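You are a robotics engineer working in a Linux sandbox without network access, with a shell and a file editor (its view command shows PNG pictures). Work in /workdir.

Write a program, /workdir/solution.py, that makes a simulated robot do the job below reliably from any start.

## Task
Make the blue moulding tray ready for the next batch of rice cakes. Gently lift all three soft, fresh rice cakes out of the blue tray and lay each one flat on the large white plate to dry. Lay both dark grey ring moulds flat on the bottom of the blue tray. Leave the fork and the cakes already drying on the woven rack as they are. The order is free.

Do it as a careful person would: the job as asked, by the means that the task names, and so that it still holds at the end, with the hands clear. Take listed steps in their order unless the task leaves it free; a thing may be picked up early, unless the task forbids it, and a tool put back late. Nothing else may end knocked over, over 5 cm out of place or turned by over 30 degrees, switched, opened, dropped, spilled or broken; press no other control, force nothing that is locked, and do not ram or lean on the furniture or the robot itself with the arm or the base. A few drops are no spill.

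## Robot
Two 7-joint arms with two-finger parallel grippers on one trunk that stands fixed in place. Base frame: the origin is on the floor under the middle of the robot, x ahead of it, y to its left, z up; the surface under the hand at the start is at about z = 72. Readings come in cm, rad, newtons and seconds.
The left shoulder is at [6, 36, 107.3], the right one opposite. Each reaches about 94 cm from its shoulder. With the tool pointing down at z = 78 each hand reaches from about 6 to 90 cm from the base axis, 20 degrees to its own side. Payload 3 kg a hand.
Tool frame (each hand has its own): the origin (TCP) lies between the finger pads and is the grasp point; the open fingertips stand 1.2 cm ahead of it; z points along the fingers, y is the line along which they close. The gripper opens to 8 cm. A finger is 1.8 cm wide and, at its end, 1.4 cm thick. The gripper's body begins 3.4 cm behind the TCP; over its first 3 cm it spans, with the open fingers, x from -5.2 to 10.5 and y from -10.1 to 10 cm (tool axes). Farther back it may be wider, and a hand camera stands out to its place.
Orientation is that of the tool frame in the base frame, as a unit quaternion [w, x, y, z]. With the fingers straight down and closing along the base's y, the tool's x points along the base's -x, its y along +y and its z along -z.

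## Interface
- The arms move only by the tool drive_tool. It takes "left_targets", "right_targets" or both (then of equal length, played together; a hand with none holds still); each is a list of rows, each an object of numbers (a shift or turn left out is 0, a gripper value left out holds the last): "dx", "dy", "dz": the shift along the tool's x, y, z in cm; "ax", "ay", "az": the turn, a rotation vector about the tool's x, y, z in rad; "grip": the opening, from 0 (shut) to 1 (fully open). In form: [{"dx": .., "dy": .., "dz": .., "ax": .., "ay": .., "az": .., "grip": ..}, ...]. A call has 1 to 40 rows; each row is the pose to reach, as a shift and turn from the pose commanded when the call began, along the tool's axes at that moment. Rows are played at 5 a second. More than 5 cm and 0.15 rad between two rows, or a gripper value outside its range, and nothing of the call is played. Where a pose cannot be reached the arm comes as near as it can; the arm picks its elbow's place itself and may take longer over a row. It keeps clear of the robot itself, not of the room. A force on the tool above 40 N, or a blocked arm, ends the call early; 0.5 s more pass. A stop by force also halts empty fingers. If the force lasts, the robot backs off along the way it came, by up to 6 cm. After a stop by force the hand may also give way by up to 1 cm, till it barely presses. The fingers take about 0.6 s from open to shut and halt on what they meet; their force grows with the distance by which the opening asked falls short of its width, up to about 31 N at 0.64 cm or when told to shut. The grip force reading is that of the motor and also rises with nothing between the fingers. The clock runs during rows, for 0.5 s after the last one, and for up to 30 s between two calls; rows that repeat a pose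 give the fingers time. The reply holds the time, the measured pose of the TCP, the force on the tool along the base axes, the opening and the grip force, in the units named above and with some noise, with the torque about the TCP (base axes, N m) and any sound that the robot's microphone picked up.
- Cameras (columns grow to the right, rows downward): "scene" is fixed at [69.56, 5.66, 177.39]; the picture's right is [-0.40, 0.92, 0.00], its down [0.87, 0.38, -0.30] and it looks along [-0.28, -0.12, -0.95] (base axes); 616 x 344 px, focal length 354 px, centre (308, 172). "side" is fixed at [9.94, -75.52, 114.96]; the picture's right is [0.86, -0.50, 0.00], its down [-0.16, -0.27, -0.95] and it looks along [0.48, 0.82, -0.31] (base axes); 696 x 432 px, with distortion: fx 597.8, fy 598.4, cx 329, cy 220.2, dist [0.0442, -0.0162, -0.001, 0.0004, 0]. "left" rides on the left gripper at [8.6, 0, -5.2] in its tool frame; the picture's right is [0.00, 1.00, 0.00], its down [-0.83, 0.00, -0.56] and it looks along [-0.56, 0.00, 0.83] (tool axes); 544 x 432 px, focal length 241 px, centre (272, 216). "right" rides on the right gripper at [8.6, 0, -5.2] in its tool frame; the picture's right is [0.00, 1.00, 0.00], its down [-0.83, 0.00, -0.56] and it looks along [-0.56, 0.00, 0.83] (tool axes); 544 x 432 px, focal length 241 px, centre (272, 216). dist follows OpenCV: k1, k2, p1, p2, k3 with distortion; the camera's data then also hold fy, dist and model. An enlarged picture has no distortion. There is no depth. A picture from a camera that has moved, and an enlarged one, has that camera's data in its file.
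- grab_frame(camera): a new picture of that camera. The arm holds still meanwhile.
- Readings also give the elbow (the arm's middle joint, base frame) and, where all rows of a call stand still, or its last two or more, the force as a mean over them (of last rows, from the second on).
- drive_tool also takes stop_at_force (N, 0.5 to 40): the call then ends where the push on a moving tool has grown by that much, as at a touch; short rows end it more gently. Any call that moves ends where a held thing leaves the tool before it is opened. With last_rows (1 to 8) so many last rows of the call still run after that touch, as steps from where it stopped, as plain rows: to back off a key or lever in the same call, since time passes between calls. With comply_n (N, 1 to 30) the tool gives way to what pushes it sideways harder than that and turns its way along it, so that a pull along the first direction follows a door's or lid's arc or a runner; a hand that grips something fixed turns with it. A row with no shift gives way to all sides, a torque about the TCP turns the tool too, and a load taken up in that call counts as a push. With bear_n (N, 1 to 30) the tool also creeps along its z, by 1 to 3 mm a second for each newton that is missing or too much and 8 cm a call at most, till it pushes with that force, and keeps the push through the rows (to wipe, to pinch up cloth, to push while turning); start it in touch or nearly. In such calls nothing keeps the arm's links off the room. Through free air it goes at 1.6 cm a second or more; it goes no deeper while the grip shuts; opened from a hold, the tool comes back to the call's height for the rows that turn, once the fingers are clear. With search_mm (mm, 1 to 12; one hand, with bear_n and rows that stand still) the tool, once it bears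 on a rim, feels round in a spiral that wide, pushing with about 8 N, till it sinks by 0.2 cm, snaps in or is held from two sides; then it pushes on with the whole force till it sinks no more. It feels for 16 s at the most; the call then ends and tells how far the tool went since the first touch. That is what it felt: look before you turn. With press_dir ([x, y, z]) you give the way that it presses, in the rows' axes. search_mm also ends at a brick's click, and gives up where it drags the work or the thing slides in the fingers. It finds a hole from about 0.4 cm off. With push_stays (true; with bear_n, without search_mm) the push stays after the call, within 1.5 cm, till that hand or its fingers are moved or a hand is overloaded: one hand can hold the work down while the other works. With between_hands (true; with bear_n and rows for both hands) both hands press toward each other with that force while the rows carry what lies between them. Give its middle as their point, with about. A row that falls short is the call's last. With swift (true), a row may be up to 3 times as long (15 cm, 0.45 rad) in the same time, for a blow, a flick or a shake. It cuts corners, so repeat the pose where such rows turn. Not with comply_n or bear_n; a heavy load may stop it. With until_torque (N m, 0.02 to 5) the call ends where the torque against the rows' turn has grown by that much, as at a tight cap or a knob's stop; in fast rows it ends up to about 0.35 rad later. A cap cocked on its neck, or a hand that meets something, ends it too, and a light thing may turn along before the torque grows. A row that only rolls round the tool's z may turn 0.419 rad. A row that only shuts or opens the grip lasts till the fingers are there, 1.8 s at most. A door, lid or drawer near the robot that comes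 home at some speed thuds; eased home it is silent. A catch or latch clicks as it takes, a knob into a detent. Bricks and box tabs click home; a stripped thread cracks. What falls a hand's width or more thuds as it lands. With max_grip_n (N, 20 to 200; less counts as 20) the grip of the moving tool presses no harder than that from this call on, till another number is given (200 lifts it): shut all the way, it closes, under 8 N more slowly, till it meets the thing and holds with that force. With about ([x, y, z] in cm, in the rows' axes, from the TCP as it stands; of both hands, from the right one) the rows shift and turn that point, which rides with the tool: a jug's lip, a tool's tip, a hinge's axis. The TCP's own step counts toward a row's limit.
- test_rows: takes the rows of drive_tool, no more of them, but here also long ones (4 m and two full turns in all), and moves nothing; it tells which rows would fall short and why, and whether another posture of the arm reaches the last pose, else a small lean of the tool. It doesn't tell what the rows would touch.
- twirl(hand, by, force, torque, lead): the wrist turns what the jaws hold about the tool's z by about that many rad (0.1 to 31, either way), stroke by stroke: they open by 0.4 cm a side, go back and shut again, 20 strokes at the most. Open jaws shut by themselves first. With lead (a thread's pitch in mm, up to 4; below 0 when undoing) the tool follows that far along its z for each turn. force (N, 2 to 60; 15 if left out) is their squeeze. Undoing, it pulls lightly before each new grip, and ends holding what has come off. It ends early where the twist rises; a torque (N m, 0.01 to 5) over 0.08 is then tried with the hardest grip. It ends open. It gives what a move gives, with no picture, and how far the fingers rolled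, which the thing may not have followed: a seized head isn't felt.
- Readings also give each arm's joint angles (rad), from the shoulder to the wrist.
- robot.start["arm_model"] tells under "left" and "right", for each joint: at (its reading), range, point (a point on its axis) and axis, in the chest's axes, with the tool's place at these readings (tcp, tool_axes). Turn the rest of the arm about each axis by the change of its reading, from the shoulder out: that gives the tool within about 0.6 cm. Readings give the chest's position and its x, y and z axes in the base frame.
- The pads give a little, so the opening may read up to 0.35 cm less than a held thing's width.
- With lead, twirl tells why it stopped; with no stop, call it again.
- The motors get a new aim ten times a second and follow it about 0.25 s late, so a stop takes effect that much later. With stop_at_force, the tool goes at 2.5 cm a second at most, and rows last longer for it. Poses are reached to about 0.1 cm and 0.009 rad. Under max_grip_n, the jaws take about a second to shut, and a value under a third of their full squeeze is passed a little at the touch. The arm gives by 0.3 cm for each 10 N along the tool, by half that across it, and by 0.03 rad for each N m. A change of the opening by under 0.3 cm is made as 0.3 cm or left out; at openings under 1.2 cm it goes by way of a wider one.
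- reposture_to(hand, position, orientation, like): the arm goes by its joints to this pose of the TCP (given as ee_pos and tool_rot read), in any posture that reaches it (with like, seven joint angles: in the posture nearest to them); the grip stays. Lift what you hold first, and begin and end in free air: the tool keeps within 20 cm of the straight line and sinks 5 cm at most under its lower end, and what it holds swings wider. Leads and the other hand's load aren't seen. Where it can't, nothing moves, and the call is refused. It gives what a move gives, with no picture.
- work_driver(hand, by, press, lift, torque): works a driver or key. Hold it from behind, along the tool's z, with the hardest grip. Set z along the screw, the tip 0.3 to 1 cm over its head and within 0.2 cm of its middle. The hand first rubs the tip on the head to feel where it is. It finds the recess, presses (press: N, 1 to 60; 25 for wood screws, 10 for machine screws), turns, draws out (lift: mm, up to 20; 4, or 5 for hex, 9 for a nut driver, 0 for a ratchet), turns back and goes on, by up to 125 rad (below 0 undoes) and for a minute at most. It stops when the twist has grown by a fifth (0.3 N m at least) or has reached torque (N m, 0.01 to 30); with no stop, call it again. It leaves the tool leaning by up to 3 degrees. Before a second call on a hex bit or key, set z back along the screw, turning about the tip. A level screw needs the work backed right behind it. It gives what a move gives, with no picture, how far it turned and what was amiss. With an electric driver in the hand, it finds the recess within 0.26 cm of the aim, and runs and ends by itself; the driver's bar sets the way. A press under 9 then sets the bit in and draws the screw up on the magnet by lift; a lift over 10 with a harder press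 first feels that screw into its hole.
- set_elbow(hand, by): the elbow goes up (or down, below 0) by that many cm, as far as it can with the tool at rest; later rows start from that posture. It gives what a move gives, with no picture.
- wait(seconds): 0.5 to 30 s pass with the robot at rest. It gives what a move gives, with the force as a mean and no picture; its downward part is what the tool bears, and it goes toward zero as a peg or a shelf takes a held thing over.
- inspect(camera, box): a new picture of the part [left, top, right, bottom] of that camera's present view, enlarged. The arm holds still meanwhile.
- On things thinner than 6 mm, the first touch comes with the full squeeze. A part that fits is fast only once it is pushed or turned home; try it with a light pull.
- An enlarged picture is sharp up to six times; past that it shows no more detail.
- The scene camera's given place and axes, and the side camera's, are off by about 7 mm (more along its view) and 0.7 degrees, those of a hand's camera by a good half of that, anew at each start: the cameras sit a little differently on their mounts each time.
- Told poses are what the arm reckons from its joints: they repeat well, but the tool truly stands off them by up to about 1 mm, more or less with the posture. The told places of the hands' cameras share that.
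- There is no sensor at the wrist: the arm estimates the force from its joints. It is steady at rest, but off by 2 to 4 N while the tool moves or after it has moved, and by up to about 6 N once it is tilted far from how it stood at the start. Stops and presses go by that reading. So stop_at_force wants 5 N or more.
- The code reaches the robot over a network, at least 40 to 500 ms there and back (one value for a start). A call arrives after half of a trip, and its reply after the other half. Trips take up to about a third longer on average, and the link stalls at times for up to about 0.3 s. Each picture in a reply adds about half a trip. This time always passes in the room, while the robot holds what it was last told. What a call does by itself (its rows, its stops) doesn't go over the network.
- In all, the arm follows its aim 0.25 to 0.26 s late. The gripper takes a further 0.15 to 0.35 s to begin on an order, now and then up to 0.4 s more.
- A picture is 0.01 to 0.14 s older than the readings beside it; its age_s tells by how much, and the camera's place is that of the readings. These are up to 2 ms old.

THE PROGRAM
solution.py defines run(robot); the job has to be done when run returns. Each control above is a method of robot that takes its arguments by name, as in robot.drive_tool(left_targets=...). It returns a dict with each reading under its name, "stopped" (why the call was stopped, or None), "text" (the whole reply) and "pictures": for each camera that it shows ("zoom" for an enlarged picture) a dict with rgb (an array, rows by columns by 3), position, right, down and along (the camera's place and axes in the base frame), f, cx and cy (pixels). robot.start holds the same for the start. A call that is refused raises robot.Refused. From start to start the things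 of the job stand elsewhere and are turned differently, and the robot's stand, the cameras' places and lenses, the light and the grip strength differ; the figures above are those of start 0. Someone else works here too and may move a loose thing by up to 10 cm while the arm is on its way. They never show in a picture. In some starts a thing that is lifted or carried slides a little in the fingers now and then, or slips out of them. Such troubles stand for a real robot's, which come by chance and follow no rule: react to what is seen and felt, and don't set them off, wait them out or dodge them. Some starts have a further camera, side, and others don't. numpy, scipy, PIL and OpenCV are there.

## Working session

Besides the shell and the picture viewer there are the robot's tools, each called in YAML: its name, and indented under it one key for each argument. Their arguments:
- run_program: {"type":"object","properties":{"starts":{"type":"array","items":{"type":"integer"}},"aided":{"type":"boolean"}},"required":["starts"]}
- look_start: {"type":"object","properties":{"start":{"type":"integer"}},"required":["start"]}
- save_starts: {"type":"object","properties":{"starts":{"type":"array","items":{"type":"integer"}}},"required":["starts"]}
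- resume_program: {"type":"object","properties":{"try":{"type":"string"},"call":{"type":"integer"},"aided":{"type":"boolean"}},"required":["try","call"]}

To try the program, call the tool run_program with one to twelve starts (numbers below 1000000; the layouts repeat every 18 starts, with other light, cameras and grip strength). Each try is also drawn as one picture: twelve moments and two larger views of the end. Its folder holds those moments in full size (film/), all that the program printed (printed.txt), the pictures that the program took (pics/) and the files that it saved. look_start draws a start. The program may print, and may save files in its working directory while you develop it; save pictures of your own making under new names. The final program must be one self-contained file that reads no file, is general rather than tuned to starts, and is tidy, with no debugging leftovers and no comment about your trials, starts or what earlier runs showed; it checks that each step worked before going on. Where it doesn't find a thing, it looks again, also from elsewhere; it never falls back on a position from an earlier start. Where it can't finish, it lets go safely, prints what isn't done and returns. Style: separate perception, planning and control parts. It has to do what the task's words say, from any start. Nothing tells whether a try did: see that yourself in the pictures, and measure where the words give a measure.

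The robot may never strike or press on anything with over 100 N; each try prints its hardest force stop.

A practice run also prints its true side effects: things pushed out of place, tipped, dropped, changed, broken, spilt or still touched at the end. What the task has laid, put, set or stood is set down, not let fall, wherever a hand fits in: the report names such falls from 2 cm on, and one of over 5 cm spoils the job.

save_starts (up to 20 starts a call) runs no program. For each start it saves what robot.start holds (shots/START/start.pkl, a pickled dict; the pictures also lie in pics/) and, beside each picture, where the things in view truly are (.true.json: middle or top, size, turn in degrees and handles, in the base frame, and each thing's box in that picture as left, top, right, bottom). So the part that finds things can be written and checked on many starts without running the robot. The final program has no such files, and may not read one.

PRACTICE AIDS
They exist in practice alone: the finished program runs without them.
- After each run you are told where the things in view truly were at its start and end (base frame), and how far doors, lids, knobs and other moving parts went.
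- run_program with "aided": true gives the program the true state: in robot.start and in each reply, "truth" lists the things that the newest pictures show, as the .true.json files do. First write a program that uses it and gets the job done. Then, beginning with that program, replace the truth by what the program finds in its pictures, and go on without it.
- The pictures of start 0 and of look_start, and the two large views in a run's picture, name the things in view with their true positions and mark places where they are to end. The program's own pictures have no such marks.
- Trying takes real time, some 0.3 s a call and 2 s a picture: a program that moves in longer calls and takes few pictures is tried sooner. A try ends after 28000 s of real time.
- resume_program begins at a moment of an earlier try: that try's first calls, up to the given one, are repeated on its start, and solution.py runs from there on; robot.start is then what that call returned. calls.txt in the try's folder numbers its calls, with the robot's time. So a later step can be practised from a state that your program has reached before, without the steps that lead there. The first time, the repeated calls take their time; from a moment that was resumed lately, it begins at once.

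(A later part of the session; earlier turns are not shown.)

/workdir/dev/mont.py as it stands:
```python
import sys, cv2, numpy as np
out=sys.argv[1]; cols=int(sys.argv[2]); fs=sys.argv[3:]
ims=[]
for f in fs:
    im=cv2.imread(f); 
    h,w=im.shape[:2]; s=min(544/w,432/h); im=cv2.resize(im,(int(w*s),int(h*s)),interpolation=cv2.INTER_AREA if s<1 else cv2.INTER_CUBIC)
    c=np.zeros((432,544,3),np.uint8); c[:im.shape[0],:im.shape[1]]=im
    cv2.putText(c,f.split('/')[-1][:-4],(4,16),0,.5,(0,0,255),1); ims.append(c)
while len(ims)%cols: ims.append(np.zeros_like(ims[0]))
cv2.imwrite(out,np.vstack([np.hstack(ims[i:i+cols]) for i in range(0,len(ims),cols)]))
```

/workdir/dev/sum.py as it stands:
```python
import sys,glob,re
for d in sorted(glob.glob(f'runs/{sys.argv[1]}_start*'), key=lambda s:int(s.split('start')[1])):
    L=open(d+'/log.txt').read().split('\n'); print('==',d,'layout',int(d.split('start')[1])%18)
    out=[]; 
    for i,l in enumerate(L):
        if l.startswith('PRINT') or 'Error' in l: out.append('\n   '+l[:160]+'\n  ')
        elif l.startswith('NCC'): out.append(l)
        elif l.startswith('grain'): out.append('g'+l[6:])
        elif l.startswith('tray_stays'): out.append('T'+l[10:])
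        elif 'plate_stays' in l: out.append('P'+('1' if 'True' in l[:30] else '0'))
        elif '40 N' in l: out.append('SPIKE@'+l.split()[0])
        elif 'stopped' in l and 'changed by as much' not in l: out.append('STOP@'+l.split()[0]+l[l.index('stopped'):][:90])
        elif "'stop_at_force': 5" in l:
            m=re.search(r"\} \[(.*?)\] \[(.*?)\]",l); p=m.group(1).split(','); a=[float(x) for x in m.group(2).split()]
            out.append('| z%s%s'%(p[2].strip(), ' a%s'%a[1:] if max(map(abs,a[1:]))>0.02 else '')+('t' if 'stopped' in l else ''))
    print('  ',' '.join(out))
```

run_program:
  starts: [36,37,38,39,40,41]
  aided: true

```text
start 36: the program ran to its end; ended at 265 s after 131 calls; force stops 0; side effects: none; picture: runs/010_start36/film.png
truly, at the start (base frame, cm): fresh rice cake middle [33.3, -3.2, 73.0]; dinner plate middle [65.2, -6.1, 73.2], turned -171.0 degrees; fresh rice cake middle [39.4, -5.2, 73.0]; fresh rice cake middle [38.7, 5.1, 73.0]; ring mould middle [57.8, 18.1, 72.6], turned 65.0 degrees; blue tray top [33.9, 2.0, 72.3], turned -89.0 degrees; ring mould middle [69.0, 18.6, 72.6], turned -34.0 degrees; drying rice cake middle [55.7, 28.1, 72.7], turned 67.0 degrees; drying rice cake middle [49.4, 29.3, 72.7], turned -82.0 degrees; drying rice cake middle [55.6, 34.0, 72.7], turned -154.0 degrees; drying rice cake middle [62.0, 28.6, 72.7], turned 154.0 degrees; drying rice cake middle [49.2, 35.1, 72.7], turned 144.0 degrees; drying rice cake middle [62.1, 34.2, 72.7], turned -110.0 degrees; drying rice cake middle [43.5, 30.5, 72.8], turned 43.0 degrees; drying rice cake middle [67.4, 28.7, 72.8], turned -113.0 degrees; drying rice cake middle [55.3, 40.2, 72.7], turned -164.0 degrees
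truly, at the end (base frame, cm): fresh rice cake middle [67.7, -10.0, 73.3]; dinner plate middle [65.2, -6.1, 73.2], turned -171.0 degrees; fresh rice cake middle [61.6, -6.2, 73.3]; fresh rice cake middle [67.5, -2.9, 73.3]; ring mould middle [36.6, -5.3, 72.9], turned 22.0 degrees; blue tray top [33.8, 2.1, 72.3], turned -89.0 degrees; ring mould middle [38.6, 7.1, 72.9], turned -34.0 degrees; drying rice cake middle [44.0, 46.9, 72.7], turned -128.0 degrees; drying rice cake middle [43.4, 41.4, 72.7], turned 30.0 degrees; drying rice cake middle [50.0, 46.6, 72.8], turned 173.0 degrees; drying rice cake middle [49.1, 40.9, 72.7], turned -48.0 degrees; drying rice cake middle [37.6, 47.1, 72.7], turned -136.0 degrees; drying rice cake middle [44.2, 52.9, 72.7], turned 74.0 degrees; drying rice cake middle [36.9, 41.4, 72.7], turned -90.0 degrees; drying rice cake middle [44.0, 36.1, 72.7], turned -156.0 degrees; drying rice cake middle [50.9, 52.8, 72.7], turned -121.0 degrees
Done: the cakes lie on the plate and the rings in the tray.

start 37: the program ran to its end; ended at 303 s after 156 calls; force stops 0; side effects: none; picture: runs/010_start37/film.png
truly, at the start (base frame, cm): fresh rice cake middle [33.3, -13.2, 73.0]; dinner plate middle [75.1, -11.8, 73.5], turned 4.0 degrees; fresh rice cake middle [39.4, -15.2, 73.0]; fresh rice cake middle [38.7, -4.9, 73.0]; ring mould middle [53.8, -2.3, 72.6], turned 61.0 degrees; blue tray top [33.8, -7.9, 72.3], turned -89.0 degrees; ring mould middle [74.9, 10.2, 72.8], turned -97.0 degrees; drying rice cake middle [67.4, 18.7, 72.8], turned -113.0 degrees; drying rice cake middle [72.7, 18.7, 72.8], turned 64.0 degrees; drying rice cake middle [62.0, 18.6, 72.7], turned 154.0 degrees;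 drying rice cake middle [67.3, 23.9, 72.8], turned -97.0 degrees; drying rice cake middle [72.5, 24.1, 72.7], turned 10.0 degrees; drying rice cake middle [62.1, 24.2, 72.7], turned -110.0 degrees; drying rice cake middle [55.7, 18.1, 72.7], turned 67.0 degrees; drying rice cake middle [67.3, 29.2, 72.8], turned 6.0 degrees; drying rice cake middle [55.6, 24.0, 72.7], turned -154.0 degrees
truly, at the end (base frame, cm): fresh rice cake middle [72.2, -17.9, 73.5]; dinner plate middle [70.2, -14.8, 73.4], turned 1.0 degrees; fresh rice cake middle [66.5, -14.7, 73.4]; fresh rice cake middle [72.0, -11.3, 73.5]; ring mould middle [38.8, -2.8, 72.9], turned 61.0 degrees; blue tray top [33.9, -8.0, 72.3], turned -89.0 degrees; ring mould middle [38.8, -12.8, 72.9], turned -97.0 degrees; drying rice cake middle [44.2, 42.9, 72.7], turned 74.0 degrees; drying rice cake middle [42.7, 48.6, 72.8], turned 8.0 degrees; drying rice cake middle [49.1, 48.5, 72.8], turned -76.0 degrees; drying rice cake middle [50.8, 42.8, 72.7], turned -121.0 degrees; drying rice cake middle [38.1, 43.2, 72.7], turned -101.0 degrees; drying rice cake middle [44.0, 36.9, 72.7], turned -128.0 degrees; drying rice cake middle [36.4, 48.6, 72.7], turned 80.0 degrees; drying rice cake middle [43.4, 53.9, 72.7], turned -162.0 degrees; drying rice cake middle [50.0, 36.6, 72.8], turned 173.0 degrees
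Looking again: the hand met something on its way down.
Done: the cakes lie on the plate and the rings in the tray.

start 38: the program ran to its end; ended at 272 s after 130 calls; force stops 0; side effects: none; picture: runs/010_start38/film.png
truly, at the start (base frame, cm): fresh rice cake middle [34.6, -6.7, 73.1]; dinner plate middle [77.3, -8.7, 73.5], turned 166.0 degrees; fresh rice cake middle [28.6, -4.7, 73.0]; fresh rice cake middle [29.4, -15.1, 73.2]; ring mould middle [59.0, 13.2, 72.6], turned 149.0 degrees; blue tray top [34.2, -11.9, 72.5], turned 92.0 degrees; ring mould middle [71.8, 13.5, 72.6], turned -8.0 degrees; drying rice cake middle [49.4, 24.3, 72.7], turned -82.0 degrees; drying rice cake middle [55.7, 23.1, 72.7], turned 67.0 degrees; drying rice cake middle [43.5, 25.5, 72.8], turned 43.0 degrees; drying rice cake middle [62.0, 23.6, 72.7], turned 154.0 degrees; drying rice cake middle [55.6, 29.0, 72.7], turned -154.0 degrees; drying rice cake middle [49.2, 30.1, 72.7], turned 144.0 degrees; drying rice cake middle [37.6, 24.7, 72.7], turned 112.0 degrees; drying rice cake middle [44.0, 31.1, 72.7], turned -156.0 degrees; drying rice cake middle [62.1, 29.2, 72.7], turned -110.0 degrees
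truly, at the end (base frame, cm): fresh rice cake middle [80.1, -10.9, 73.5]; dinner plate middle [77.3, -8.7, 73.5], turned 166.0 degrees; fresh rice cake middle [73.7, -10.0, 73.5]; fresh rice cake middle [78.0, -5.5, 73.6]; ring mould middle [29.5, -17.1, 73.1], turned 149.0 degrees; blue tray top [34.2, -11.8, 72.5], turned 92.0 degrees; ring mould middle [29.0, -7.2, 73.0], turned -17.0 degrees; drying rice cake middle [44.2, 47.9, 72.7], turned 74.0 degrees; drying rice cake middle [44.0, 41.9, 72.7], turned -128.0 degrees; drying rice cake middle [50.0, 41.6, 72.8], turned 173.0 degrees; drying rice cake middle [50.9, 47.8, 72.7], turned -121.0 degrees; drying rice cake middle [38.1, 48.2, 72.7], turned -101.0 degrees; drying rice cake middle [37.6, 42.1, 72.7], turned -136.0 degrees; drying rice cake middle [43.4, 36.4, 72.7], turned 30.0 degrees; drying rice cake middle [42.7, 53.6, 72.8], turned 8.0 degrees; drying rice cake middle [49.1, 53.5, 72.8], turned -76.0 degrees
Done: the cakes lie on the plate and the rings in the tray.

start 39: the program ran to its end; ended at 252 s after 128 calls; force stops 0; side effects: none; picture: runs/010_start39/film.png
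truly, at the start (base frame, cm): fresh rice cake middle [38.3, -8.2, 73.0]; dinner plate middle [74.3, -12.0, 73.4], turned 34.0 degrees; fresh rice cake middle [44.4, -10.2, 73.0]; fresh rice cake middle [43.7, 0.1, 73.0]; ring mould middle [66.1, 12.5, 72.6], turned 147.0 degrees; blue tray top [38.8, -3.0, 72.3], turned -89.0 degrees; ring mould middle [79.6, 13.2, 72.8], turned -127.0 degrees; drying rice cake middle [48.5, 25.5, 72.8], turned 43.0 degrees; drying rice cake middle [42.6, 24.7, 72.7], turned 112.0 degrees; drying rice cake middle [54.4, 24.3, 72.7], turned -82.0 degrees; drying rice cake middle [49.0, 31.1, 72.7], turned -156.0 degrees; drying rice cake middle [43.6, 30.9, 72.7], turned -108.0 degrees; drying rice cake middle [36.9, 23.7, 72.7], turned 157.0 degrees; drying rice cake middle [54.2, 30.0, 72.7], turned 144.0 degrees; drying rice cake middle [38.2, 29.4, 72.7], turned -80.0 degrees; drying rice cake middle [60.7, 23.1, 72.7], turned 67.0 degrees
truly, at the end (base frame, cm): fresh rice cake middle [76.0, -15.1, 73.5]; dinner plate middle [74.3, -12.0, 73.4], turned 34.0 degrees; fresh rice cake middle [70.3, -12.0, 73.3]; fresh rice cake middle [76.1, -8.6, 73.5]; ring mould middle [43.7, -8.0, 72.9], turned 151.0 degrees; blue tray top [38.9, -2.9, 72.3], turned -89.0 degrees; ring mould middle [43.3, 2.0, 72.9], turned -128.0 degrees; drying rice cake middle [43.1, 48.2, 72.7], turned -101.0 degrees; drying rice cake middle [42.6, 42.1, 72.7], turned -136.0 degrees; drying rice cake middle [49.0, 41.9, 72.7], turned -128.0 degrees; drying rice cake middle [49.2, 47.9, 72.7], turned 74.0 degrees; drying rice cake middle [37.0, 47.1, 72.7], turned -151.0 degrees; drying rice cake middle [47.7, 53.6, 72.8], turned 8.0 degrees;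 drying rice cake middle [41.9, 36.4, 72.7], turned -90.0 degrees; drying rice cake middle [41.4, 53.5, 72.7], turned 80.0 degrees; drying rice cake middle [48.4, 36.4, 72.7], turned 30.0 degrees
Done: the cakes lie on the plate and the rings in the tray.

start 40: the program ran to its end; ended at 301 s after 152 calls; force stops 0; side effects: none; picture: runs/010_start40/film.png
truly, at the start (base frame, cm): fresh rice cake middle [38.3, -3.2, 73.0]; dinner plate middle [76.9, -5.1, 73.4], turned -105.0 degrees; fresh rice cake middle [44.4, -5.2, 73.0]; fresh rice cake middle [43.7, 5.1, 73.0]; ring mould middle [59.6, 18.1, 72.6], turned -129.0 degrees; blue tray top [38.9, 2.0, 72.3], turned -89.0 degrees; ring mould middle [77.4, 18.0, 72.6], turned -71.0 degrees; drying rice cake middle [48.5, 30.5, 72.8], turned 43.0 degrees; drying rice cake middle [54.4, 29.3, 72.7], turned -82.0 degrees; drying rice cake middle [49.0, 36.1, 72.7], turned -156.0 degrees; drying rice cake middle [54.2, 35.0, 72.7], turned 144.0 degrees; drying rice cake middle [42.6, 29.7, 72.7], turned 112.0 degrees; drying rice cake middle [43.6, 35.9, 72.7], turned -108.0 degrees; drying rice cake middle [60.7, 28.1, 72.7], turned 67.0 degrees; drying rice cake middle [48.4, 41.4, 72.7], turned 30.0 degrees; drying rice cake middle [54.1, 40.9, 72.7], turned -48.0 degrees
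truly, at the end (base frame, cm): fresh rice cake middle [76.1, -1.7, 73.4]; dinner plate middle [76.9, -5.1, 73.4], turned -105.0 degrees; fresh rice cake middle [72.7, -6.8, 73.4]; fresh rice cake middle [79.1, -8.6, 73.5]; ring mould middle [43.6, 7.0, 72.9], turned -129.0 degrees; blue tray top [38.9, 2.1, 72.3], turned -89.0 degrees; ring mould middle [43.8, -3.2, 72.9], turned -70.0 degrees; drying rice cake middle [42.6, 47.1, 72.7], turned -136.0 degrees; drying rice cake middle [49.0, 46.9, 72.7], turned -128.0 degrees; drying rice cake middle [41.9, 41.4, 72.7], turned -90.0 degrees; drying rice cake middle [48.4, 41.4, 72.7], turned 30.0 degrees; drying rice cake middle [36.3, 45.8, 72.8], turned -41.0 degrees; drying rice cake middle [43.1, 53.2, 72.7], turned -101.0 degrees; drying rice cake middle [49.2, 52.9, 72.7], turned 74.0 degrees; drying rice cake middle [43.6, 35.9, 72.7], turned -108.0 degrees; drying rice cake middle [49.0, 36.1, 72.7], turned -156.0 degrees
Looking again: the rice cake did not come up with the hand.
Done: the cakes lie on the plate and the rings in the tray.

start 41: the program ran to its end; ended at 257 s after 135 calls; force stops 0; side effects: none; picture: runs/010_start41/film.png
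truly, at the start (base frame, cm): fresh rice cake middle [40.1, -3.6, 73.1]; dinner plate middle [90.6, -12.2, 73.4], turned 121.0 degrees; fresh rice cake middle [33.9, -1.6, 73.0]; fresh rice cake middle [34.9, -12.1, 73.1]; ring mould middle [57.9, 12.0, 72.6], turned 75.0 degrees; blue tray top [39.7, -9.0, 72.4], turned 91.0 degrees; ring mould middle [75.4, 13.9, 72.6], turned -58.0 degrees; drying rice cake middle [60.6, 29.0, 72.7], turned -154.0 degrees; drying rice cake middle [60.7, 23.1, 72.7], turned 67.0 degrees; drying rice cake middle [54.2, 30.0, 72.7], turned 144.0 degrees; drying rice cake middle [60.3, 35.2, 72.7], turned -164.0 degrees; drying rice cake middle [67.1, 29.2, 72.7], turned -110.0 degrees; drying rice cake middle [54.4, 24.3, 72.7], turned -82.0 degrees; drying rice cake middle [67.0, 23.6, 72.7], turned 154.0 degrees; drying rice cake middle [67.0, 34.6, 72.7], turned -11.0 degrees; drying rice cake middle [54.1, 35.9, 72.7], turned -48.0 degrees
truly, at the end (base frame, cm): fresh rice cake middle [87.4, -10.9, 73.5]; dinner plate middle [90.6, -12.2, 73.4], turned 121.0 degrees; fresh rice cake middle [33.9, -1.4, 73.0]; fresh rice cake middle [91.8, -13.9, 73.4]; ring mould middle [34.8, -13.9, 73.1], turned 76.0 degrees; blue tray top [39.6, -8.9, 72.4], turned 91.0 degrees; ring mould middle [44.6, -3.8, 73.0], turned -58.0 degrees; drying rice cake middle [43.1, 48.2, 72.7], turned -101.0 degrees; drying rice cake middle [42.6, 42.1, 72.7], turned -136.0 degrees; drying rice cake middle [49.2, 47.9, 72.7], turned 74.0 degrees; drying rice cake middle [49.0, 41.9, 72.7], turned -128.0 degrees; drying rice cake middle [37.0, 47.1, 72.7], turned -151.0 degrees; drying rice cake middle [47.7, 53.6, 72.8], turned 8.0 degrees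; drying rice cake middle [41.4, 53.5, 72.7], turned 80.0 degrees; drying rice cake middle [48.4, 36.4, 72.7], turned 30.0 degrees; drying rice cake middle [41.9, 36.4, 72.7], turned -90.0 degrees
Looking again: no free place in reach for a rice cake.
Looking again: no free place in reach for a rice cake.
Looking again: no free place in reach for a rice cake.
Looking again: no free place in reach for a rice cake.
Looking again: no free place in reach for a rice cake.
Looking again: no free place in reach for a rice cake.
Looking again: no free place in reach for a rice cake.
Not done: a rice cake does not lie well in the plate; a rice cake does not lie well in the plate; a rice cake does not lie well in the plate.
```

```bash
cd /workdir && python3 dev/sum.py 010
```

```text
== runs/010_start36 layout 0
   | z73.53t g0.1431 NCC 0.94 [-3  0] g0.0963 P1 | z74.5 | z73.54t g0.1585 NCC 0.97 [-2  0] g0.1663 P1 | z74.52 | z73.63 a[0.1, -0.0]t g0.0948 NCC 0.82 [-2  0] g0.1675 P1 | z74.62 a[0.1, -0.0] | z73.24t T 0.0 0.0 | z73.68t | z73.24t T 0.0 0.0 | z73.68t 
   PRINT Done: the cakes lie on the plate and the rings in the tray.
  
== runs/010_start37 layout 1
   | z73.55t g0.1202 NCC 0.95 [-3  0] g0.0737 P1 | z75.73t | z75.72t | z73.54t 
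   PRINT Looking again: the hand met something on its way down.
   | z73.54t g0.1174 NCC 0.96 [-2  0] g0.069 P1 | z74.46 | z73.55t g0.0733 NCC 0.92 [-1  0] g0.0753 P1 | z74.44 | z73.63 a[0.1, 0.0]t g0.092 NCC 0.84 [-3  0] g0.108 P1 | z74.58 a[0.09, 0.0] | z73.22t T 0.0 0.0 | z73.75t | z73.5t T 0.0 0.0 | z73.78t 
   PRINT Done: the cakes lie on the plate and the rings in the tray.
  
== runs/010_start38 layout 2
   | z73.76t g0.1589 NCC 0.93 [-3  0] g0.1158 P1 | z74.47 | z73.71t g0.0892 NCC 0.93 [-1  0] g0.1221 P1 | z74.46 | z73.75 a[0.1, -0.0]t g0.1218 NCC 0.88 [-3  0] g0.121 P1 | z74.59 a[0.1, -0.0] | z73.2t T 0.0 0.25 | z73.86t | z73.24t T 0.0 0.0 | z73.79t 
   PRINT Done: the cakes lie on the plate and the rings in the tray.
  
== runs/010_start39 layout 3
   | z73.53t g0.1516 NCC 0.96 [-2  0] g0.109 P1 | z74.51 | z73.52t g0.0921 NCC 0.92 [-1  0] g0.0887 P1 | z74.54 | z73.63 a[0.1, 0.0]t g0.1292 NCC 0.84 [-3 -1] g0.1685 P1 | z74.6 a[0.1, 0.0] | z73.21t T 0.0 0.0 | z73.73t | z73.21t T 0.0 0.0 | z73.66t 
   PRINT Done: the cakes lie on the plate and the rings in the tray.
  
== runs/010_start40 layout 4
   | z73.53t g0.0504 NCC 0.93 [-15  -1] | z73.76 
   PRINT Looking again: the rice cake did not come up with the hand.
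   | z73.52t g0.099 NCC 0.94 [-2  0] g0.1107 P0 g0.1199 g0.0844 | z74.56 | z73.54t g0.0799 NCC 0.96 [-1  0] g0.0658 P1 | z74.47 | z73.62 a[0.11, 0.0]t g0.1232 NCC 0.9 [-3  0] g0.1088 P1 | z74.56 a[0.1, 0.0] | z73.27t T 0.0 0.0 | z73.7t | z73.27t T 0.0 0.0 | z73.71t 
   PRINT Done: the cakes lie on the plate and the rings in the tray.
  
== runs/010_start41 layout 5
   | z73.78t g0.1194 NCC 0.94 [-3  0] g0.1092 P1 | z74.84 a[-0.7, -0.01] | z73.67t g0.1306 NCC 0.96 [-1  0] g0.111 P1 | z74.72 a[-0.5, -0.0] 
   PRINT Looking again: no free place in reach for a rice cake.
   
   PRINT Looking again: no free place in reach for a rice cake.
   
   PRINT Looking again: no free place in reach for a rice cake.
   
   PRINT Looking again: no free place in reach for a rice cake.
   
   PRINT Looking again: no free place in reach for a rice cake.
   
   PRINT Looking again: no free place in reach for a rice cake.
   
   PRINT Looking again: no free place in reach for a rice cake.
   | z73.23t T 0.0 0.0 | z73.85t | z73.25t T 0.0 0.0 | z73.84t 
   PRINT Not done: a rice cake does not lie well in the plate; a rice cake does not lie well in the plate; a rice cake does not lie well in the plate.
  
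```

View /workdir/runs/010_start37/film.png

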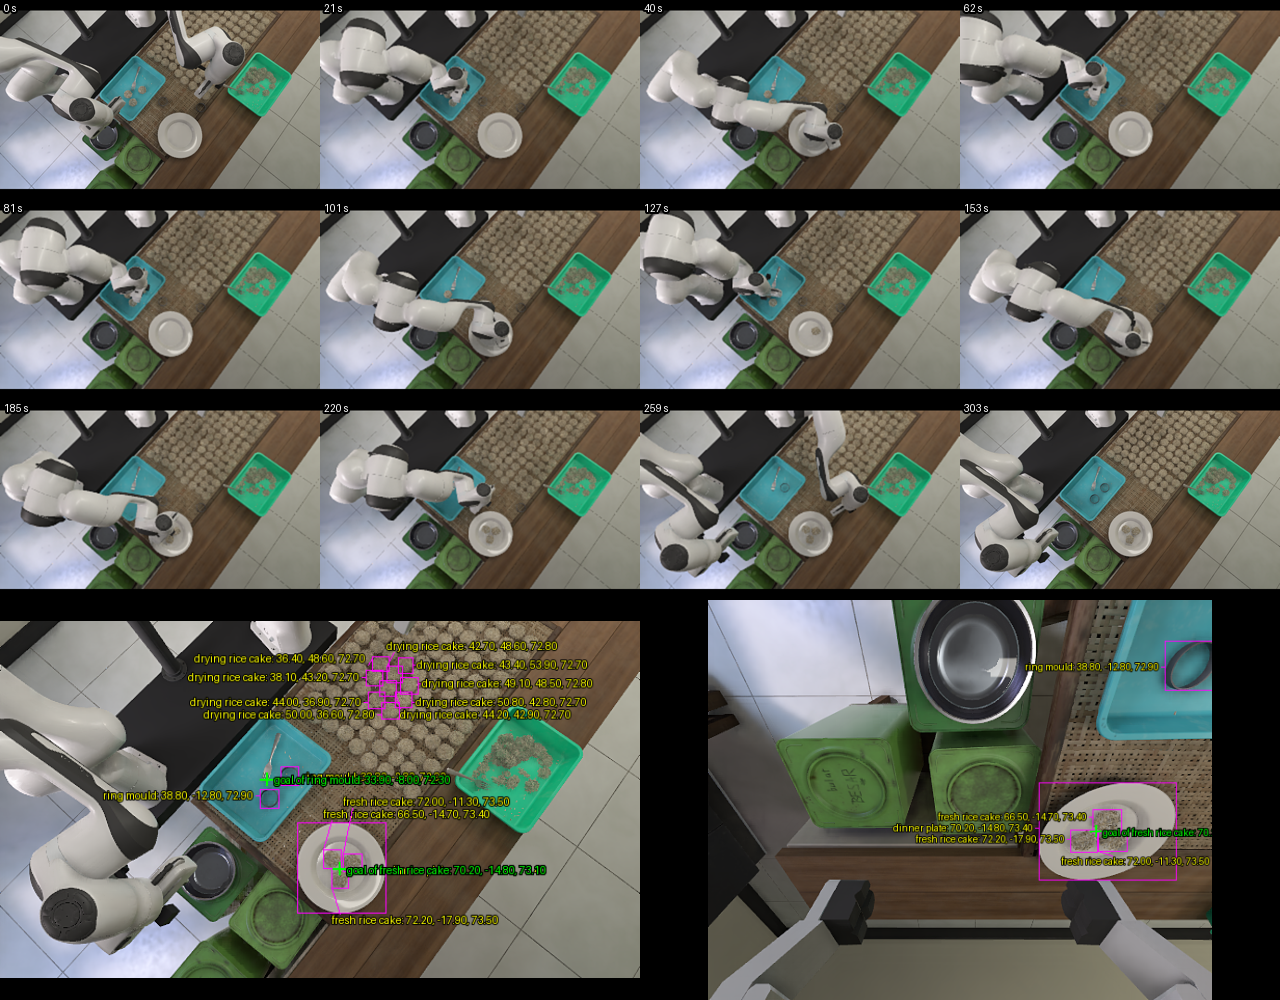

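```bash
cd /workdir && sed -n '22,48p' runs/010_start37/log.txt | cut -c1-230; echo; sed -n '12,32p' runs/010_start40/log.txt | cut -c1-230
```

```text
10 t 20.6 r 16 {'stop_at_force': 10} [38.54, -4.95, 74.76] [0.45 0.   0.  ] F [0.5, 1.5, 0.9] w 6.4 0.0  
11 t 23.6 r 16 {'stop_at_force': 5} [38.51, -5.05, 73.55] [ 0.44 -0.01 -0.  ] F [-0.1, 0.2, 1.6] w 6.4 0.1 stopped in row 12 (right hand): the force on the tool changed by as much as was asked; the commanded pose now  
12 t 24.8 r 1  [38.51, -5.05, 73.55] [ 0.44 -0.01 -0.  ] F [0.0, 0.7, 0.8] w 4.1 0.3  
13 t 26.6 r 6  [38.49, -5.02, 74.69] [ 0.44 -0.01 -0.  ] F [0.6, 0.4, 0.0] w 4.1 0.2  
14 LOOK right [('fresh', [33.3, -13.2, 73.0]), ('dinne', [75.1, -11.8, 73.5]), ('fresh', [39.4, -15.2, 73.0]), ('fresh', [38.7, -4.8, 73.9]), ('ring ', [53.8, -2.3, 72.6]), ('blue ', [33.9, -8.0, 72.3]), ('ring ', [74.9, 10.2, 72.
15 t 28.3 r 5  [38.5, -4.98, 75.41] [ 0.44 -0.01 -0.  ] F [0.6, 0.5, -1.5] w 4.1 0.2  
16 LOOK right [('fresh', [33.3, -13.2, 73.0]), ('dinne', [75.1, -11.8, 73.5]), ('fresh', [39.4, -15.2, 73.0]), ('fresh', [38.7, -4.8, 74.6]), ('ring ', [53.8, -2.3, 72.6]), ('blue ', [33.9, -8.0, 72.3]), ('ring ', [74.9, 10.2, 72.
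grain 0.1202
NCC 0.95 [-3  0]
   plan_set_down Pose(position=array([76.8 , -8.7 , 74.52]), angles=array([ 1.05, -0.  ,  0.  ])) cpu 0.4
17 t 35.0 r 28  [76.81, -8.53, 80.92] [1.05 0.   0.  ] F [0.1, 0.3, -0.4] w 4.1 0.3  
18 LOOK right [('fresh', [33.3, -13.2, 73.0]), ('dinne', [75.1, -11.8, 73.5]), ('fresh', [39.4, -15.2, 73.0]), ('fresh', [76.9, -8.3, 80.0]), ('ring ', [53.8, -2.3, 72.6]), ('blue ', [33.9, -8.0, 72.3]), ('ring ', [74.9, 10.2, 72.
grain 0.0737
   plate_stays (np.True_, Plate(xy=array([ 74.95, -11.9 ])), Plate(xy=array([ 75.65, -11.78]))) cpu 0.0
   observe plate [] 0
   plan_set_down Pose(position=array([76.8 , -8.7 , 74.52]), angles=array([ 1.05, -0.  ,  0.  ])) cpu 0.4
19 t 37.0 r 4  [76.83, -8.75, 80.84] [ 1.06 -0.   -0.01] F [1.1, 1.6, -0.1] w 4.1 0.2  
20 t 40.4 r 14 {'stop_at_force': 10} [76.79, -8.6, 75.75] [1.05 0.   0.  ] F [-0.6, 0.2, 2.5] w 4.1 0.1  
21 t 42.3 r 12 {'stop_at_force': 5} [76.79, -8.6, 75.73] [ 1.05  0.01 -0.  ] F [-1.3, -0.1, 1.8] w 4.1 0.0 stopped in row 6 (right hand): the force on the tool changed by as much as was asked; the commanded pose now l 
22 t 44.0 r 12 {'stop_at_force': 5} [76.8, -8.59, 75.72] [ 1.05 -0.   -0.  ] F [0.1, 0.3, 2.7] w 4.1 0.1 stopped in row 6 (right hand): the force on the tool changed by as much as was asked; the commanded pose now l 
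23 t 50.2 r 28  [38.49, -5.14, 80.88] [ 0.46 -0.    0.  ] F [2.1, 1.0, 0.4] w 4.1 0.3  
24 t 54.0 r 16 {'stop_at_force': 10} [38.5, -4.98, 74.78] [0.45 0.   0.  ] F [0.2, -1.3, 0.3] w 4.1 0.0  
25 t 57.0 r 16 {'stop_at_force': 5} [38.53, -4.92, 73.54] [0.45 0.   0.  ] F [0.3, 0.1, 1.2] w 4.1 0.1 stopped in row 12 (right hand): the force on the tool changed by as much as was asked; the commanded pose now  
26 t 58.2 r 1  [38.53, -4.92, 73.54] [0.45 0.   0.  ] F [0.2, 0.0, 0.7] w 5.62 0.0  
27 t 60.6 r 9  [38.48, -4.97, 76.06] [0.45 0.   0.  ] F [0.6, -0.1, -1.4] w 5.62 0.0  
28 t 62.4 r 6  [38.54, -4.95, 80.75] [0.45 0.   0.  ] F [0.8, 0.2, -1.2] w 5.62 0.0  
29 t 63.6 r 1  [38.54, -4.94, 80.76] [ 0.45 -0.01  0.  ] F [0.5, 0.4, -1.0] w 8.0 0.1  

   plan_grasp (Pose(position=array([43.52,  4.69, 73.57]), angles=array([-0.15, -0.  ,  0.  ])), np.float64(0.07200000000000072)) cpu 0.0
   plan_set_down Pose(position=array([79.64, -7.74, 74.52]), angles=array([-0.75, -0.  ,  0.  ])) cpu 0.4
   plan_grasp (Pose(position=array([44.37, -5.45, 73.65]), angles=array([-0.6,  0.1,  0. ])), np.float64(2.6027295197709543)) cpu 0.0
6 t 12.7 r 10  [43.48, 4.67, 80.79] [-0.15 -0.   -0.  ] F [1.3, -0.7, 2.2] w 8.0 0.1  
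7 LOOK right [('fresh', [38.3, -3.2, 73.0]), ('dinne', [76.9, -5.1, 73.4]), ('fresh', [44.4, -5.2, 73.0]), ('fresh', [43.7, 5.1, 73.0]), ('ring ', [59.6, 18.1, 72.6]), ('blue ', [38.9, 2.0, 72.3]), ('ring ', [77.4, 18.0, 72.6]), (
   measure_mount_error (array([-0.4 , -0.09,  0.41]), np.float64(0.5865980386734009)) cpu 0.2
   observe tray [('rice', 'tray', '[44.47 -5.42]', 0.98), ('rice', 'tray', '[38.35 -3.26]', 0.98), ('rice', 'tray', '[43.47  4.88]', 0.96)] 570
   plan_grasp (Pose(position=array([43.47,  4.88, 73.57]), angles=array([-0.15, -0.  ,  0.  ])), np.float64(5.551115123125783e-16)) cpu 0.0
8 t 14.3 r 1  [43.49, 4.67, 80.77] [-0.15 -0.   -0.  ] F [0.4, -0.7, 1.9] w 6.4 0.0  
9 t 15.7 r 4  [43.48, 4.82, 80.79] [-0.15 -0.   -0.  ] F [0.4, -0.5, 1.6] w 6.4 0.0  
10 t 19.6 r 16 {'stop_at_force': 10} [43.46, 4.93, 74.79] [-0.15  0.    0.  ] F [-0.1, -0.3, 1.9] w 6.4 0.0  
11 t 22.9 r 16 {'stop_at_force': 5} [43.45, 4.9, 73.53] [-0.15  0.    0.  ] F [1.0, 0.4, 1.3] w 6.4 0.0 stopped in row 13 (right hand): the force on the tool changed by as much as was asked; the commanded pose now  
12 t 24.9 r 1  [43.46, 4.9, 73.52] [-0.15  0.    0.  ] F [0.9, 0.2, 1.3] w 4.05 0.1  
13 t 26.8 r 6  [43.51, 4.88, 74.72] [-0.15  0.    0.  ] F [0.4, 0.0, 1.5] w 4.05 0.0  
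14 LOOK right [('fresh', [38.3, -3.2, 73.0]), ('dinne', [76.9, -5.1, 73.4]), ('fresh', [44.4, -5.2, 73.0]), ('fresh', [43.7, 5.0, 73.0]), ('ring ', [59.6, 18.1, 72.6]), ('blue ', [38.9, 2.0, 72.3]), ('ring ', [77.4, 18.0, 72.6]), 
15 t 28.7 r 5  [43.49, 4.88, 75.4] [-0.15  0.    0.  ] F [0.7, 0.6, 0.7] w 4.05 0.1  
16 LOOK right [('fresh', [38.3, -3.2, 73.0]), ('dinne', [76.9, -5.1, 73.4]), ('fresh', [44.4, -5.2, 73.0]), ('fresh', [43.7, 5.0, 73.0]), ('ring ', [59.6, 18.1, 72.6]), ('blue ', [38.9, 2.0, 72.3]), ('ring ', [77.4, 18.0, 72.6]), 
grain 0.0504
NCC 0.93 [-15  -1]
17 t 32.6 r 15 {'stop_at_force': 5} [43.45, 4.91, 73.76] [-0.15  0.    0.  ] F [1.6, 0.2, 1.8] w 4.05 0.0  
18 t 33.7 r 1  [43.45, 4.92, 73.77] [-0.15  0.    0.  ] F [1.8, 0.1, 1.7] w 5.55 0.1  
```

```bash
cd /workdir/runs/010_start40/pics && ls *right.png | head -12 | tr '\n' ' '; python3 ../../../dev/mont.py ../../../dev/m.png 3 $(ls *right.png | sed -n '4,6p;9,11p'); sed -n '32,56p' ../log.txt | cut -c1-200
```

```text
000_right.png 003_right.png 006_right.png 009_right.png 018_right.png 020_right.png 029_right.png 032_right.png 035_right.png 044_right.png 046_right.png 049_right.png 18 t 33.7 r 1  [43.45, 4.92, 73.77] [-0.15  0.    0.  ] F [1.8, 0.1, 1.7] w 5.55 0.1  
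19 t 36.1 r 9  [43.42, 4.88, 76.21] [-0.15  0.    0.  ] F [0.1, 0.6, 0.4] w 5.55 0.0  
20 t 38.0 r 6  [43.46, 4.92, 80.86] [-0.15  0.    0.  ] F [1.3, 0.1, 0.3] w 5.55 0.0  
21 t 39.2 r 1  [43.45, 4.92, 80.85] [-0.15  0.    0.  ] F [1.2, 0.0, 0.5] w 7.95 0.0  
PRINT Looking again: the rice cake did not come up with the hand.
22 t 41.9 r 10  [41.43, -4.93, 104.13] [ 0.   -0.35 -0.  ] F [0.6, -1.1, 0.5] w 7.95 0.2  
23 LOOK right [('fresh', [38.3, -3.2, 73.0]), ('dinne', [76.9, -5.1, 73.4]), ('fresh', [44.4, -5.2, 73.0]), ('fresh', [43.7, 5.0, 73.0]), ('ring ', [59.6, 18.1, 72.6]), ('blue ', [38.9, 2.0, 72.3]), (
   measure_mount_error (array([-0.37, -0.08,  0.38]), np.float64(0.5194014310836792)) cpu 0.2
24 t 44.8 r 9  [63.08, -2.98, 106.05] [ 0.  -0.1  0. ] F [0.1, 0.1, 1.2] w 7.95 0.0  
25 LOOK right [('fresh', [38.3, -3.2, 73.0]), ('dinne', [76.9, -5.1, 73.4]), ('fresh', [44.4, -5.2, 73.0]), ('fresh', [43.7, 5.0, 73.0]), ('ring ', [59.6, 18.1, 72.6]), ('blue ', [38.9, 2.0, 72.3]), (
   read_scene ({'tray': Tray(xy=array([38.91,  1.68]), yaw=np.float64(1.5863266448745483)), 'plate': Plate(xy=array([76.62, -5.44]))}, [('rice', 'tray', '[44.41 -5.48]', 1.0), ('rice', 'tray', '[43.53
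   plan_set_down Pose(position=array([77.26, -1.79, 74.52]), angles=array([ 1.35, -0.  ,  0.  ])) cpu 0.3
   plan_grasp (Pose(position=array([44.37, -5.44, 73.65]), angles=array([ 2.55, -0.1 ,  0.  ])), np.float64(2.728729519770956)) cpu 0.0
   plan_set_down Pose(position=array([77.26, -1.79, 74.52]), angles=array([ 1.35, -0.  ,  0.  ])) cpu 0.4
   plan_grasp (Pose(position=array([43.53,  4.56, 73.57]), angles=array([ 0.45, -0.  ,  0.  ])), np.float64(0.1080000000000008)) cpu 0.0
   plan_set_down Pose(position=array([77.26, -1.79, 74.52]), angles=array([ 1.35, -0.  ,  0.  ])) cpu 0.4
   plan_grasp (Pose(position=array([38.34, -3.45, 73.57]), angles=array([ 2.1, -0. ,  0. ])), np.float64(0.49000000000000077)) cpu 0.0
26 t 50.0 r 12  [43.58, 4.52, 80.64] [ 0.45 -0.   -0.  ] F [1.3, -0.7, 2.6] w 7.95 0.0  
27 LOOK right [('fresh', [38.3, -3.2, 73.0]), ('dinne', [76.9, -5.1, 73.4]), ('fresh', [44.4, -5.2, 73.0]), ('fresh', [43.7, 5.0, 73.0]), ('ring ', [59.6, 18.1, 72.6]), ('blue ', [38.9, 2.0, 72.3]), (
   observe tray [('rice', 'tray', '[44.45 -5.42]', 1.0), ('rice', 'tray', '[43.42  4.76]', 1.0), ('rice', 'tray', '[38.31 -3.23]', 0.69)] 531
   plan_grasp (Pose(position=array([43.42,  4.76, 73.57]), angles=array([ 0.45, -0.  ,  0.  ])), np.float64(5.551115123125783e-16)) cpu 0.0
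28 t 51.6 r 1  [43.6, 4.51, 80.67] [ 0.45 -0.   -0.  ] F [1.2, -0.5, 2.5] w 6.35 0.1  
29 t 53.1 r 4  [43.4, 4.73, 80.82] [ 0.45 -0.   -0.  ] F [2.9, 0.6, 1.6] w 6.35 0.0  
30 t 56.9 r 16 {'stop_at_force': 10} [43.47, 4.8, 74.8] [ 0.45 -0.   -0.  ] F [1.3, -0.3, 3.2] w 6.35 0.2  
31 t 60.2 r 16 {'stop_at_force': 5} [43.49, 4.77, 73.52] [ 0.46 -0.   -0.  ] F [0.6, -0.7, 3.3] w 6.35 0.0 stopped in row 13 (right hand): the force on the tool changed by as much as was asked; the co
```

View /workdir/dev/m.png

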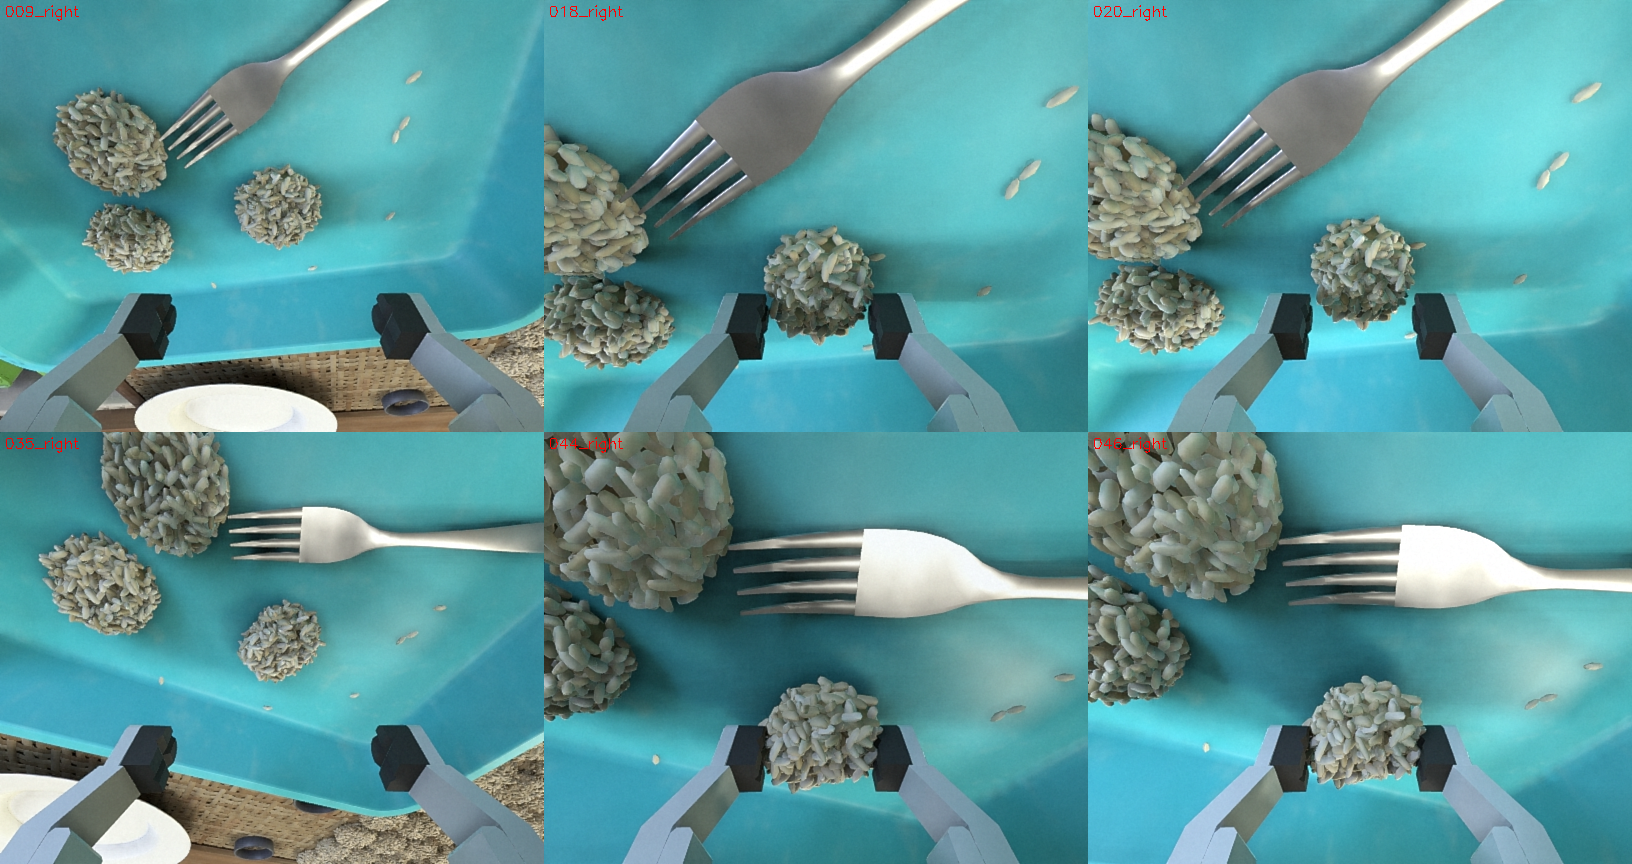

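```bash
cd /workdir && grep -E 'read_scene|plan_set_down|plate_stays|observe plate' runs/010_start41/log.txt | cut -c1-420 | awk '!s[$0]++' | sed -n '1,22p;$p'; grep read_scene runs/010_start41/log.txt | tail -1
```

```text
   read_scene ({'tray': Tray(xy=array([39.98, -9.03]), yaw=np.float64(1.590443471858142)), 'plate': Plate(xy=array([ 90.92, -12.1 ]))}, [('rice', 'tray', '[40.3 -3.6]', 1.0), ('rice', 'tray', '[34.05 -1.63]', 1.0), ('rice', 'tray', '[ 35.22 -11.97]', 1.0), ('ring', 'rack', '[76.05 14.09]', 0.67), ('ring', 'rack', '[58.41 12.27]', 0.56)]) cpu 0.8
   plan_set_down Pose(position=array([ 90.95, -14.23,  74.82]), angles=array([ 3.6, -0.7,  0. ])) cpu 0.3
   plan_set_down Pose(position=array([ 90.95, -14.23,  74.82]), angles=array([ 3.6, -0.7,  0. ])) cpu 0.2
   plate_stays (np.True_, Plate(xy=array([ 90.92, -12.1 ])), Plate(xy=array([ 90.52, -12.15]))) cpu 0.0
   observe plate [] 0
   observe plate [('rice', 'plate', '[ 92.11 -13.7 ]', 1.0)] 0
   read_scene ({'tray': Tray(xy=array([39.93, -8.81]), yaw=np.float64(1.5883891141376087)), 'plate': Plate(xy=array([ 90.96, -12.14]))}, [('rice', 'tray', '[40.26 -3.41]', 1.0), ('rice', 'tray', '[34.05 -1.37]', 1.0), ('rice', 'plate', '[ 92.51 -13.66]', 0.96), ('ring', 'rack', '[76.07 14.06]', 0.67), ('ring', 'rack', '[58.37 12.27]', 0.6)]) cpu 0.9
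   plan_set_down Pose(position=array([87.42, -9.29, 74.82]), angles=array([ 2.7, -0.7,  0. ])) cpu 0.1
   plate_stays (np.True_, Plate(xy=array([ 90.96, -12.14])), Plate(xy=array([ 90.45, -12.16]))) cpu 0.0
   observe plate [('rice', 'plate', '[ 92.16 -13.68]', 0.77)] 0
   plan_set_down Pose(position=array([ 86.76, -10.63,  74.8 ]), angles=array([ 2.85, -0.5 ,  0.  ])) cpu 0.1
   observe plate [('rice', 'plate', '[ 87.51 -10.87]', 0.92), ('rice', 'plate', '[ 92.17 -13.65]', 0.96)] 0
   read_scene ({'tray': Tray(xy=array([39.86, -8.84]), yaw=np.float64(1.5885897526099921)), 'plate': Plate(xy=array([ 90.94, -12.12]))}, [('rice', 'tray', '[33.94 -1.43]', 1.0), ('rice', 'plate', '[ 92.58 -13.74]', 0.94), ('rice', 'plate', '[ 87.56 -10.79]', 0.85), ('ring', 'rack', '[76.   13.97]', 0.67), ('ring', 'rack', '[58.35 12.33]', 0.65)]) cpu 0.9
   read_scene ({'tray': Tray(xy=array([39.9 , -8.82]), yaw=np.float64(1.589551330401601)), 'plate': Plate(xy=array([ 90.95, -12.09]))}, [('rice', 'tray', '[33.99 -1.39]', 1.0), ('rice', 'plate', '[ 92.53 -13.63]', 0.94), ('rice', 'plate', '[ 87.33 -10.65]', 0.85), ('ring', 'rack', '[75.8  14.17]', 1.0), ('ring', 'rack', '[58.11 12.23]', 1.0)]) cpu 0.8
   read_scene ({'tray': Tray(xy=array([39.89, -8.83]), yaw=np.float64(1.5878639170989386)), 'plate': Plate(xy=array([ 90.94, -12.11]))}, [('rice', 'tray', '[34.01 -1.39]', 1.0), ('rice', 'plate', '[ 92.54 -13.68]', 0.9), ('rice', 'plate', '[ 87.32 -10.64]', 0.83), ('ring', 'rack', '[76.01 14.05]', 0.67), ('ring', 'rack', '[58.37 12.31]', 0.62)]) cpu 0.9
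   read_scene ({'tray': Tray(xy=array([39.9 , -8.83]), yaw=np.float64(1.588645728430877)), 'plate': Plate(xy=array([ 90.97, -12.13]))}, [('rice', 'tray', '[33.98 -1.42]', 1.0), ('rice', 'plate', '[ 92.73 -13.64]', 0.92), ('rice', 'plate', '[ 87.73 -10.83]', 0.85), ('ring', 'rack', '[58.17 12.22]', 1.0), ('ring', 'rack', '[75.87 14.15]', 1.0)]) cpu 1.0
   read_scene ({'tray': Tray(xy=array([39.91, -8.83]), yaw=np.float64(1.5886321273830912)), 'plate': Plate(xy=array([ 90.95, -12.11]))}, [('rice', 'tray', '[34.02 -1.4 ]', 1.0), ('rice', 'plate', '[ 92.57 -13.68]', 0.92), ('rice', 'plate', '[ 87.64 -10.87]', 0.81), ('ring', 'rack', '[76.01 14.1 ]', 0.69), ('ring', 'rack', '[58.38 12.31]', 0.62)]) cpu 0.8
   read_scene ({'tray': Tray(xy=array([39.91, -8.84]), yaw=np.float64(1.589129858755263)), 'plate': Plate(xy=array([ 90.94, -12.12]))}, [('rice', 'tray', '[34.01 -1.42]', 1.0), ('rice', 'plate', '[ 92.48 -13.7 ]', 0.83), ('rice', 'plate', '[ 87.75 -10.84]', 0.81), ('ring', 'rack', '[75.79 14.13]', 1.0), ('ring', 'rack', '[58.12 12.2 ]', 1.0)]) cpu 0.8
   read_scene ({'tray': Tray(xy=array([39.92, -8.82]), yaw=np.float64(1.5891395436335556)), 'plate': Plate(xy=array([ 90.94, -12.12]))}, [('rice', 'tray', '[34.03 -1.4 ]', 1.0), ('rice', 'plate', '[ 92.78 -13.68]', 0.83), ('rice', 'plate', '[ 87.51 -10.76]', 0.73), ('ring', 'rack', '[76.03 14.14]', 0.67), ('ring', 'rack', '[58.44 12.37]', 0.6)]) cpu 0.9
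   read_scene ({'tray': Tray(xy=array([39.92, -8.84]), yaw=np.float64(1.5892873141566501)), 'plate': Plate(xy=array([ 90.96, -12.12]))}, [('rice', 'tray', '[34.  -1.4]', 1.0), ('rice', 'plate', '[ 92.65 -13.78]', 0.92), ('rice', 'plate', '[ 87.65 -10.72]', 0.92), ('ring', 'rack', '[58.14 12.2 ]', 1.0), ('ring', 'rack', '[75.82 14.1 ]', 1.0)]) cpu 0.9
   plan_set_down Pose(position=array([ 35.01, -13.93,  73.77]), angles=array([ 0., -0.,  0.])) cpu 0.1
   read_scene ({'tray': Tray(xy=array([39.83, -8.91]), yaw=np.float64(1.5930208902199972)), 'plate': Plate(xy=array([ 90.64, -12.04]))}, [('rice', 'tray', '[33.92 -1.47]', 1.0), ('rice', 'plate', '[ 92.62 -13.59]', 0.79), ('rice', 'rack', '[48.67 19.09]', 0.58), ('ring', 'rack', '[75.67 14.15]', 1.0), ('ring', 'tray', '[ 34.94 -14.03]', 1.0)]) cpu 2.0
   read_scene ({'tray': Tray(xy=array([39.83, -8.92]), yaw=np.float64(1.5933675757570052)), 'plate': Plate(xy=array([ 90.6 , -12.05]))}, [('rice', 'tray', '[33.93 -1.52]', 1.0), ('rice', 'rack', '[48.7  19.11]', 0.65), ('rice', 'rack', '[ 61.15 -11.11]', 0.56), ('ring', 'tray', '[ 34.96 -14.05]', 1.0), ('ring', 'tray', '[44.82 -3.76]', 1.0)]) cpu 2.0
   read_scene ({'tray': Tray(xy=array([39.83, -8.92]), yaw=np.float64(1.5933675757570052)), 'plate': Plate(xy=array([ 90.6 , -12.05]))}, [('rice', 'tray', '[33.93 -1.52]', 1.0), ('rice', 'rack', '[48.7  19.11]', 0.65), ('rice', 'rack', '[ 61.15 -11.11]', 0.56), ('ring', 'tray', '[ 34.96 -14.05]', 1.0), ('ring', 'tray', '[44.82 -3.76]', 1.0)]) cpu 2.0
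```

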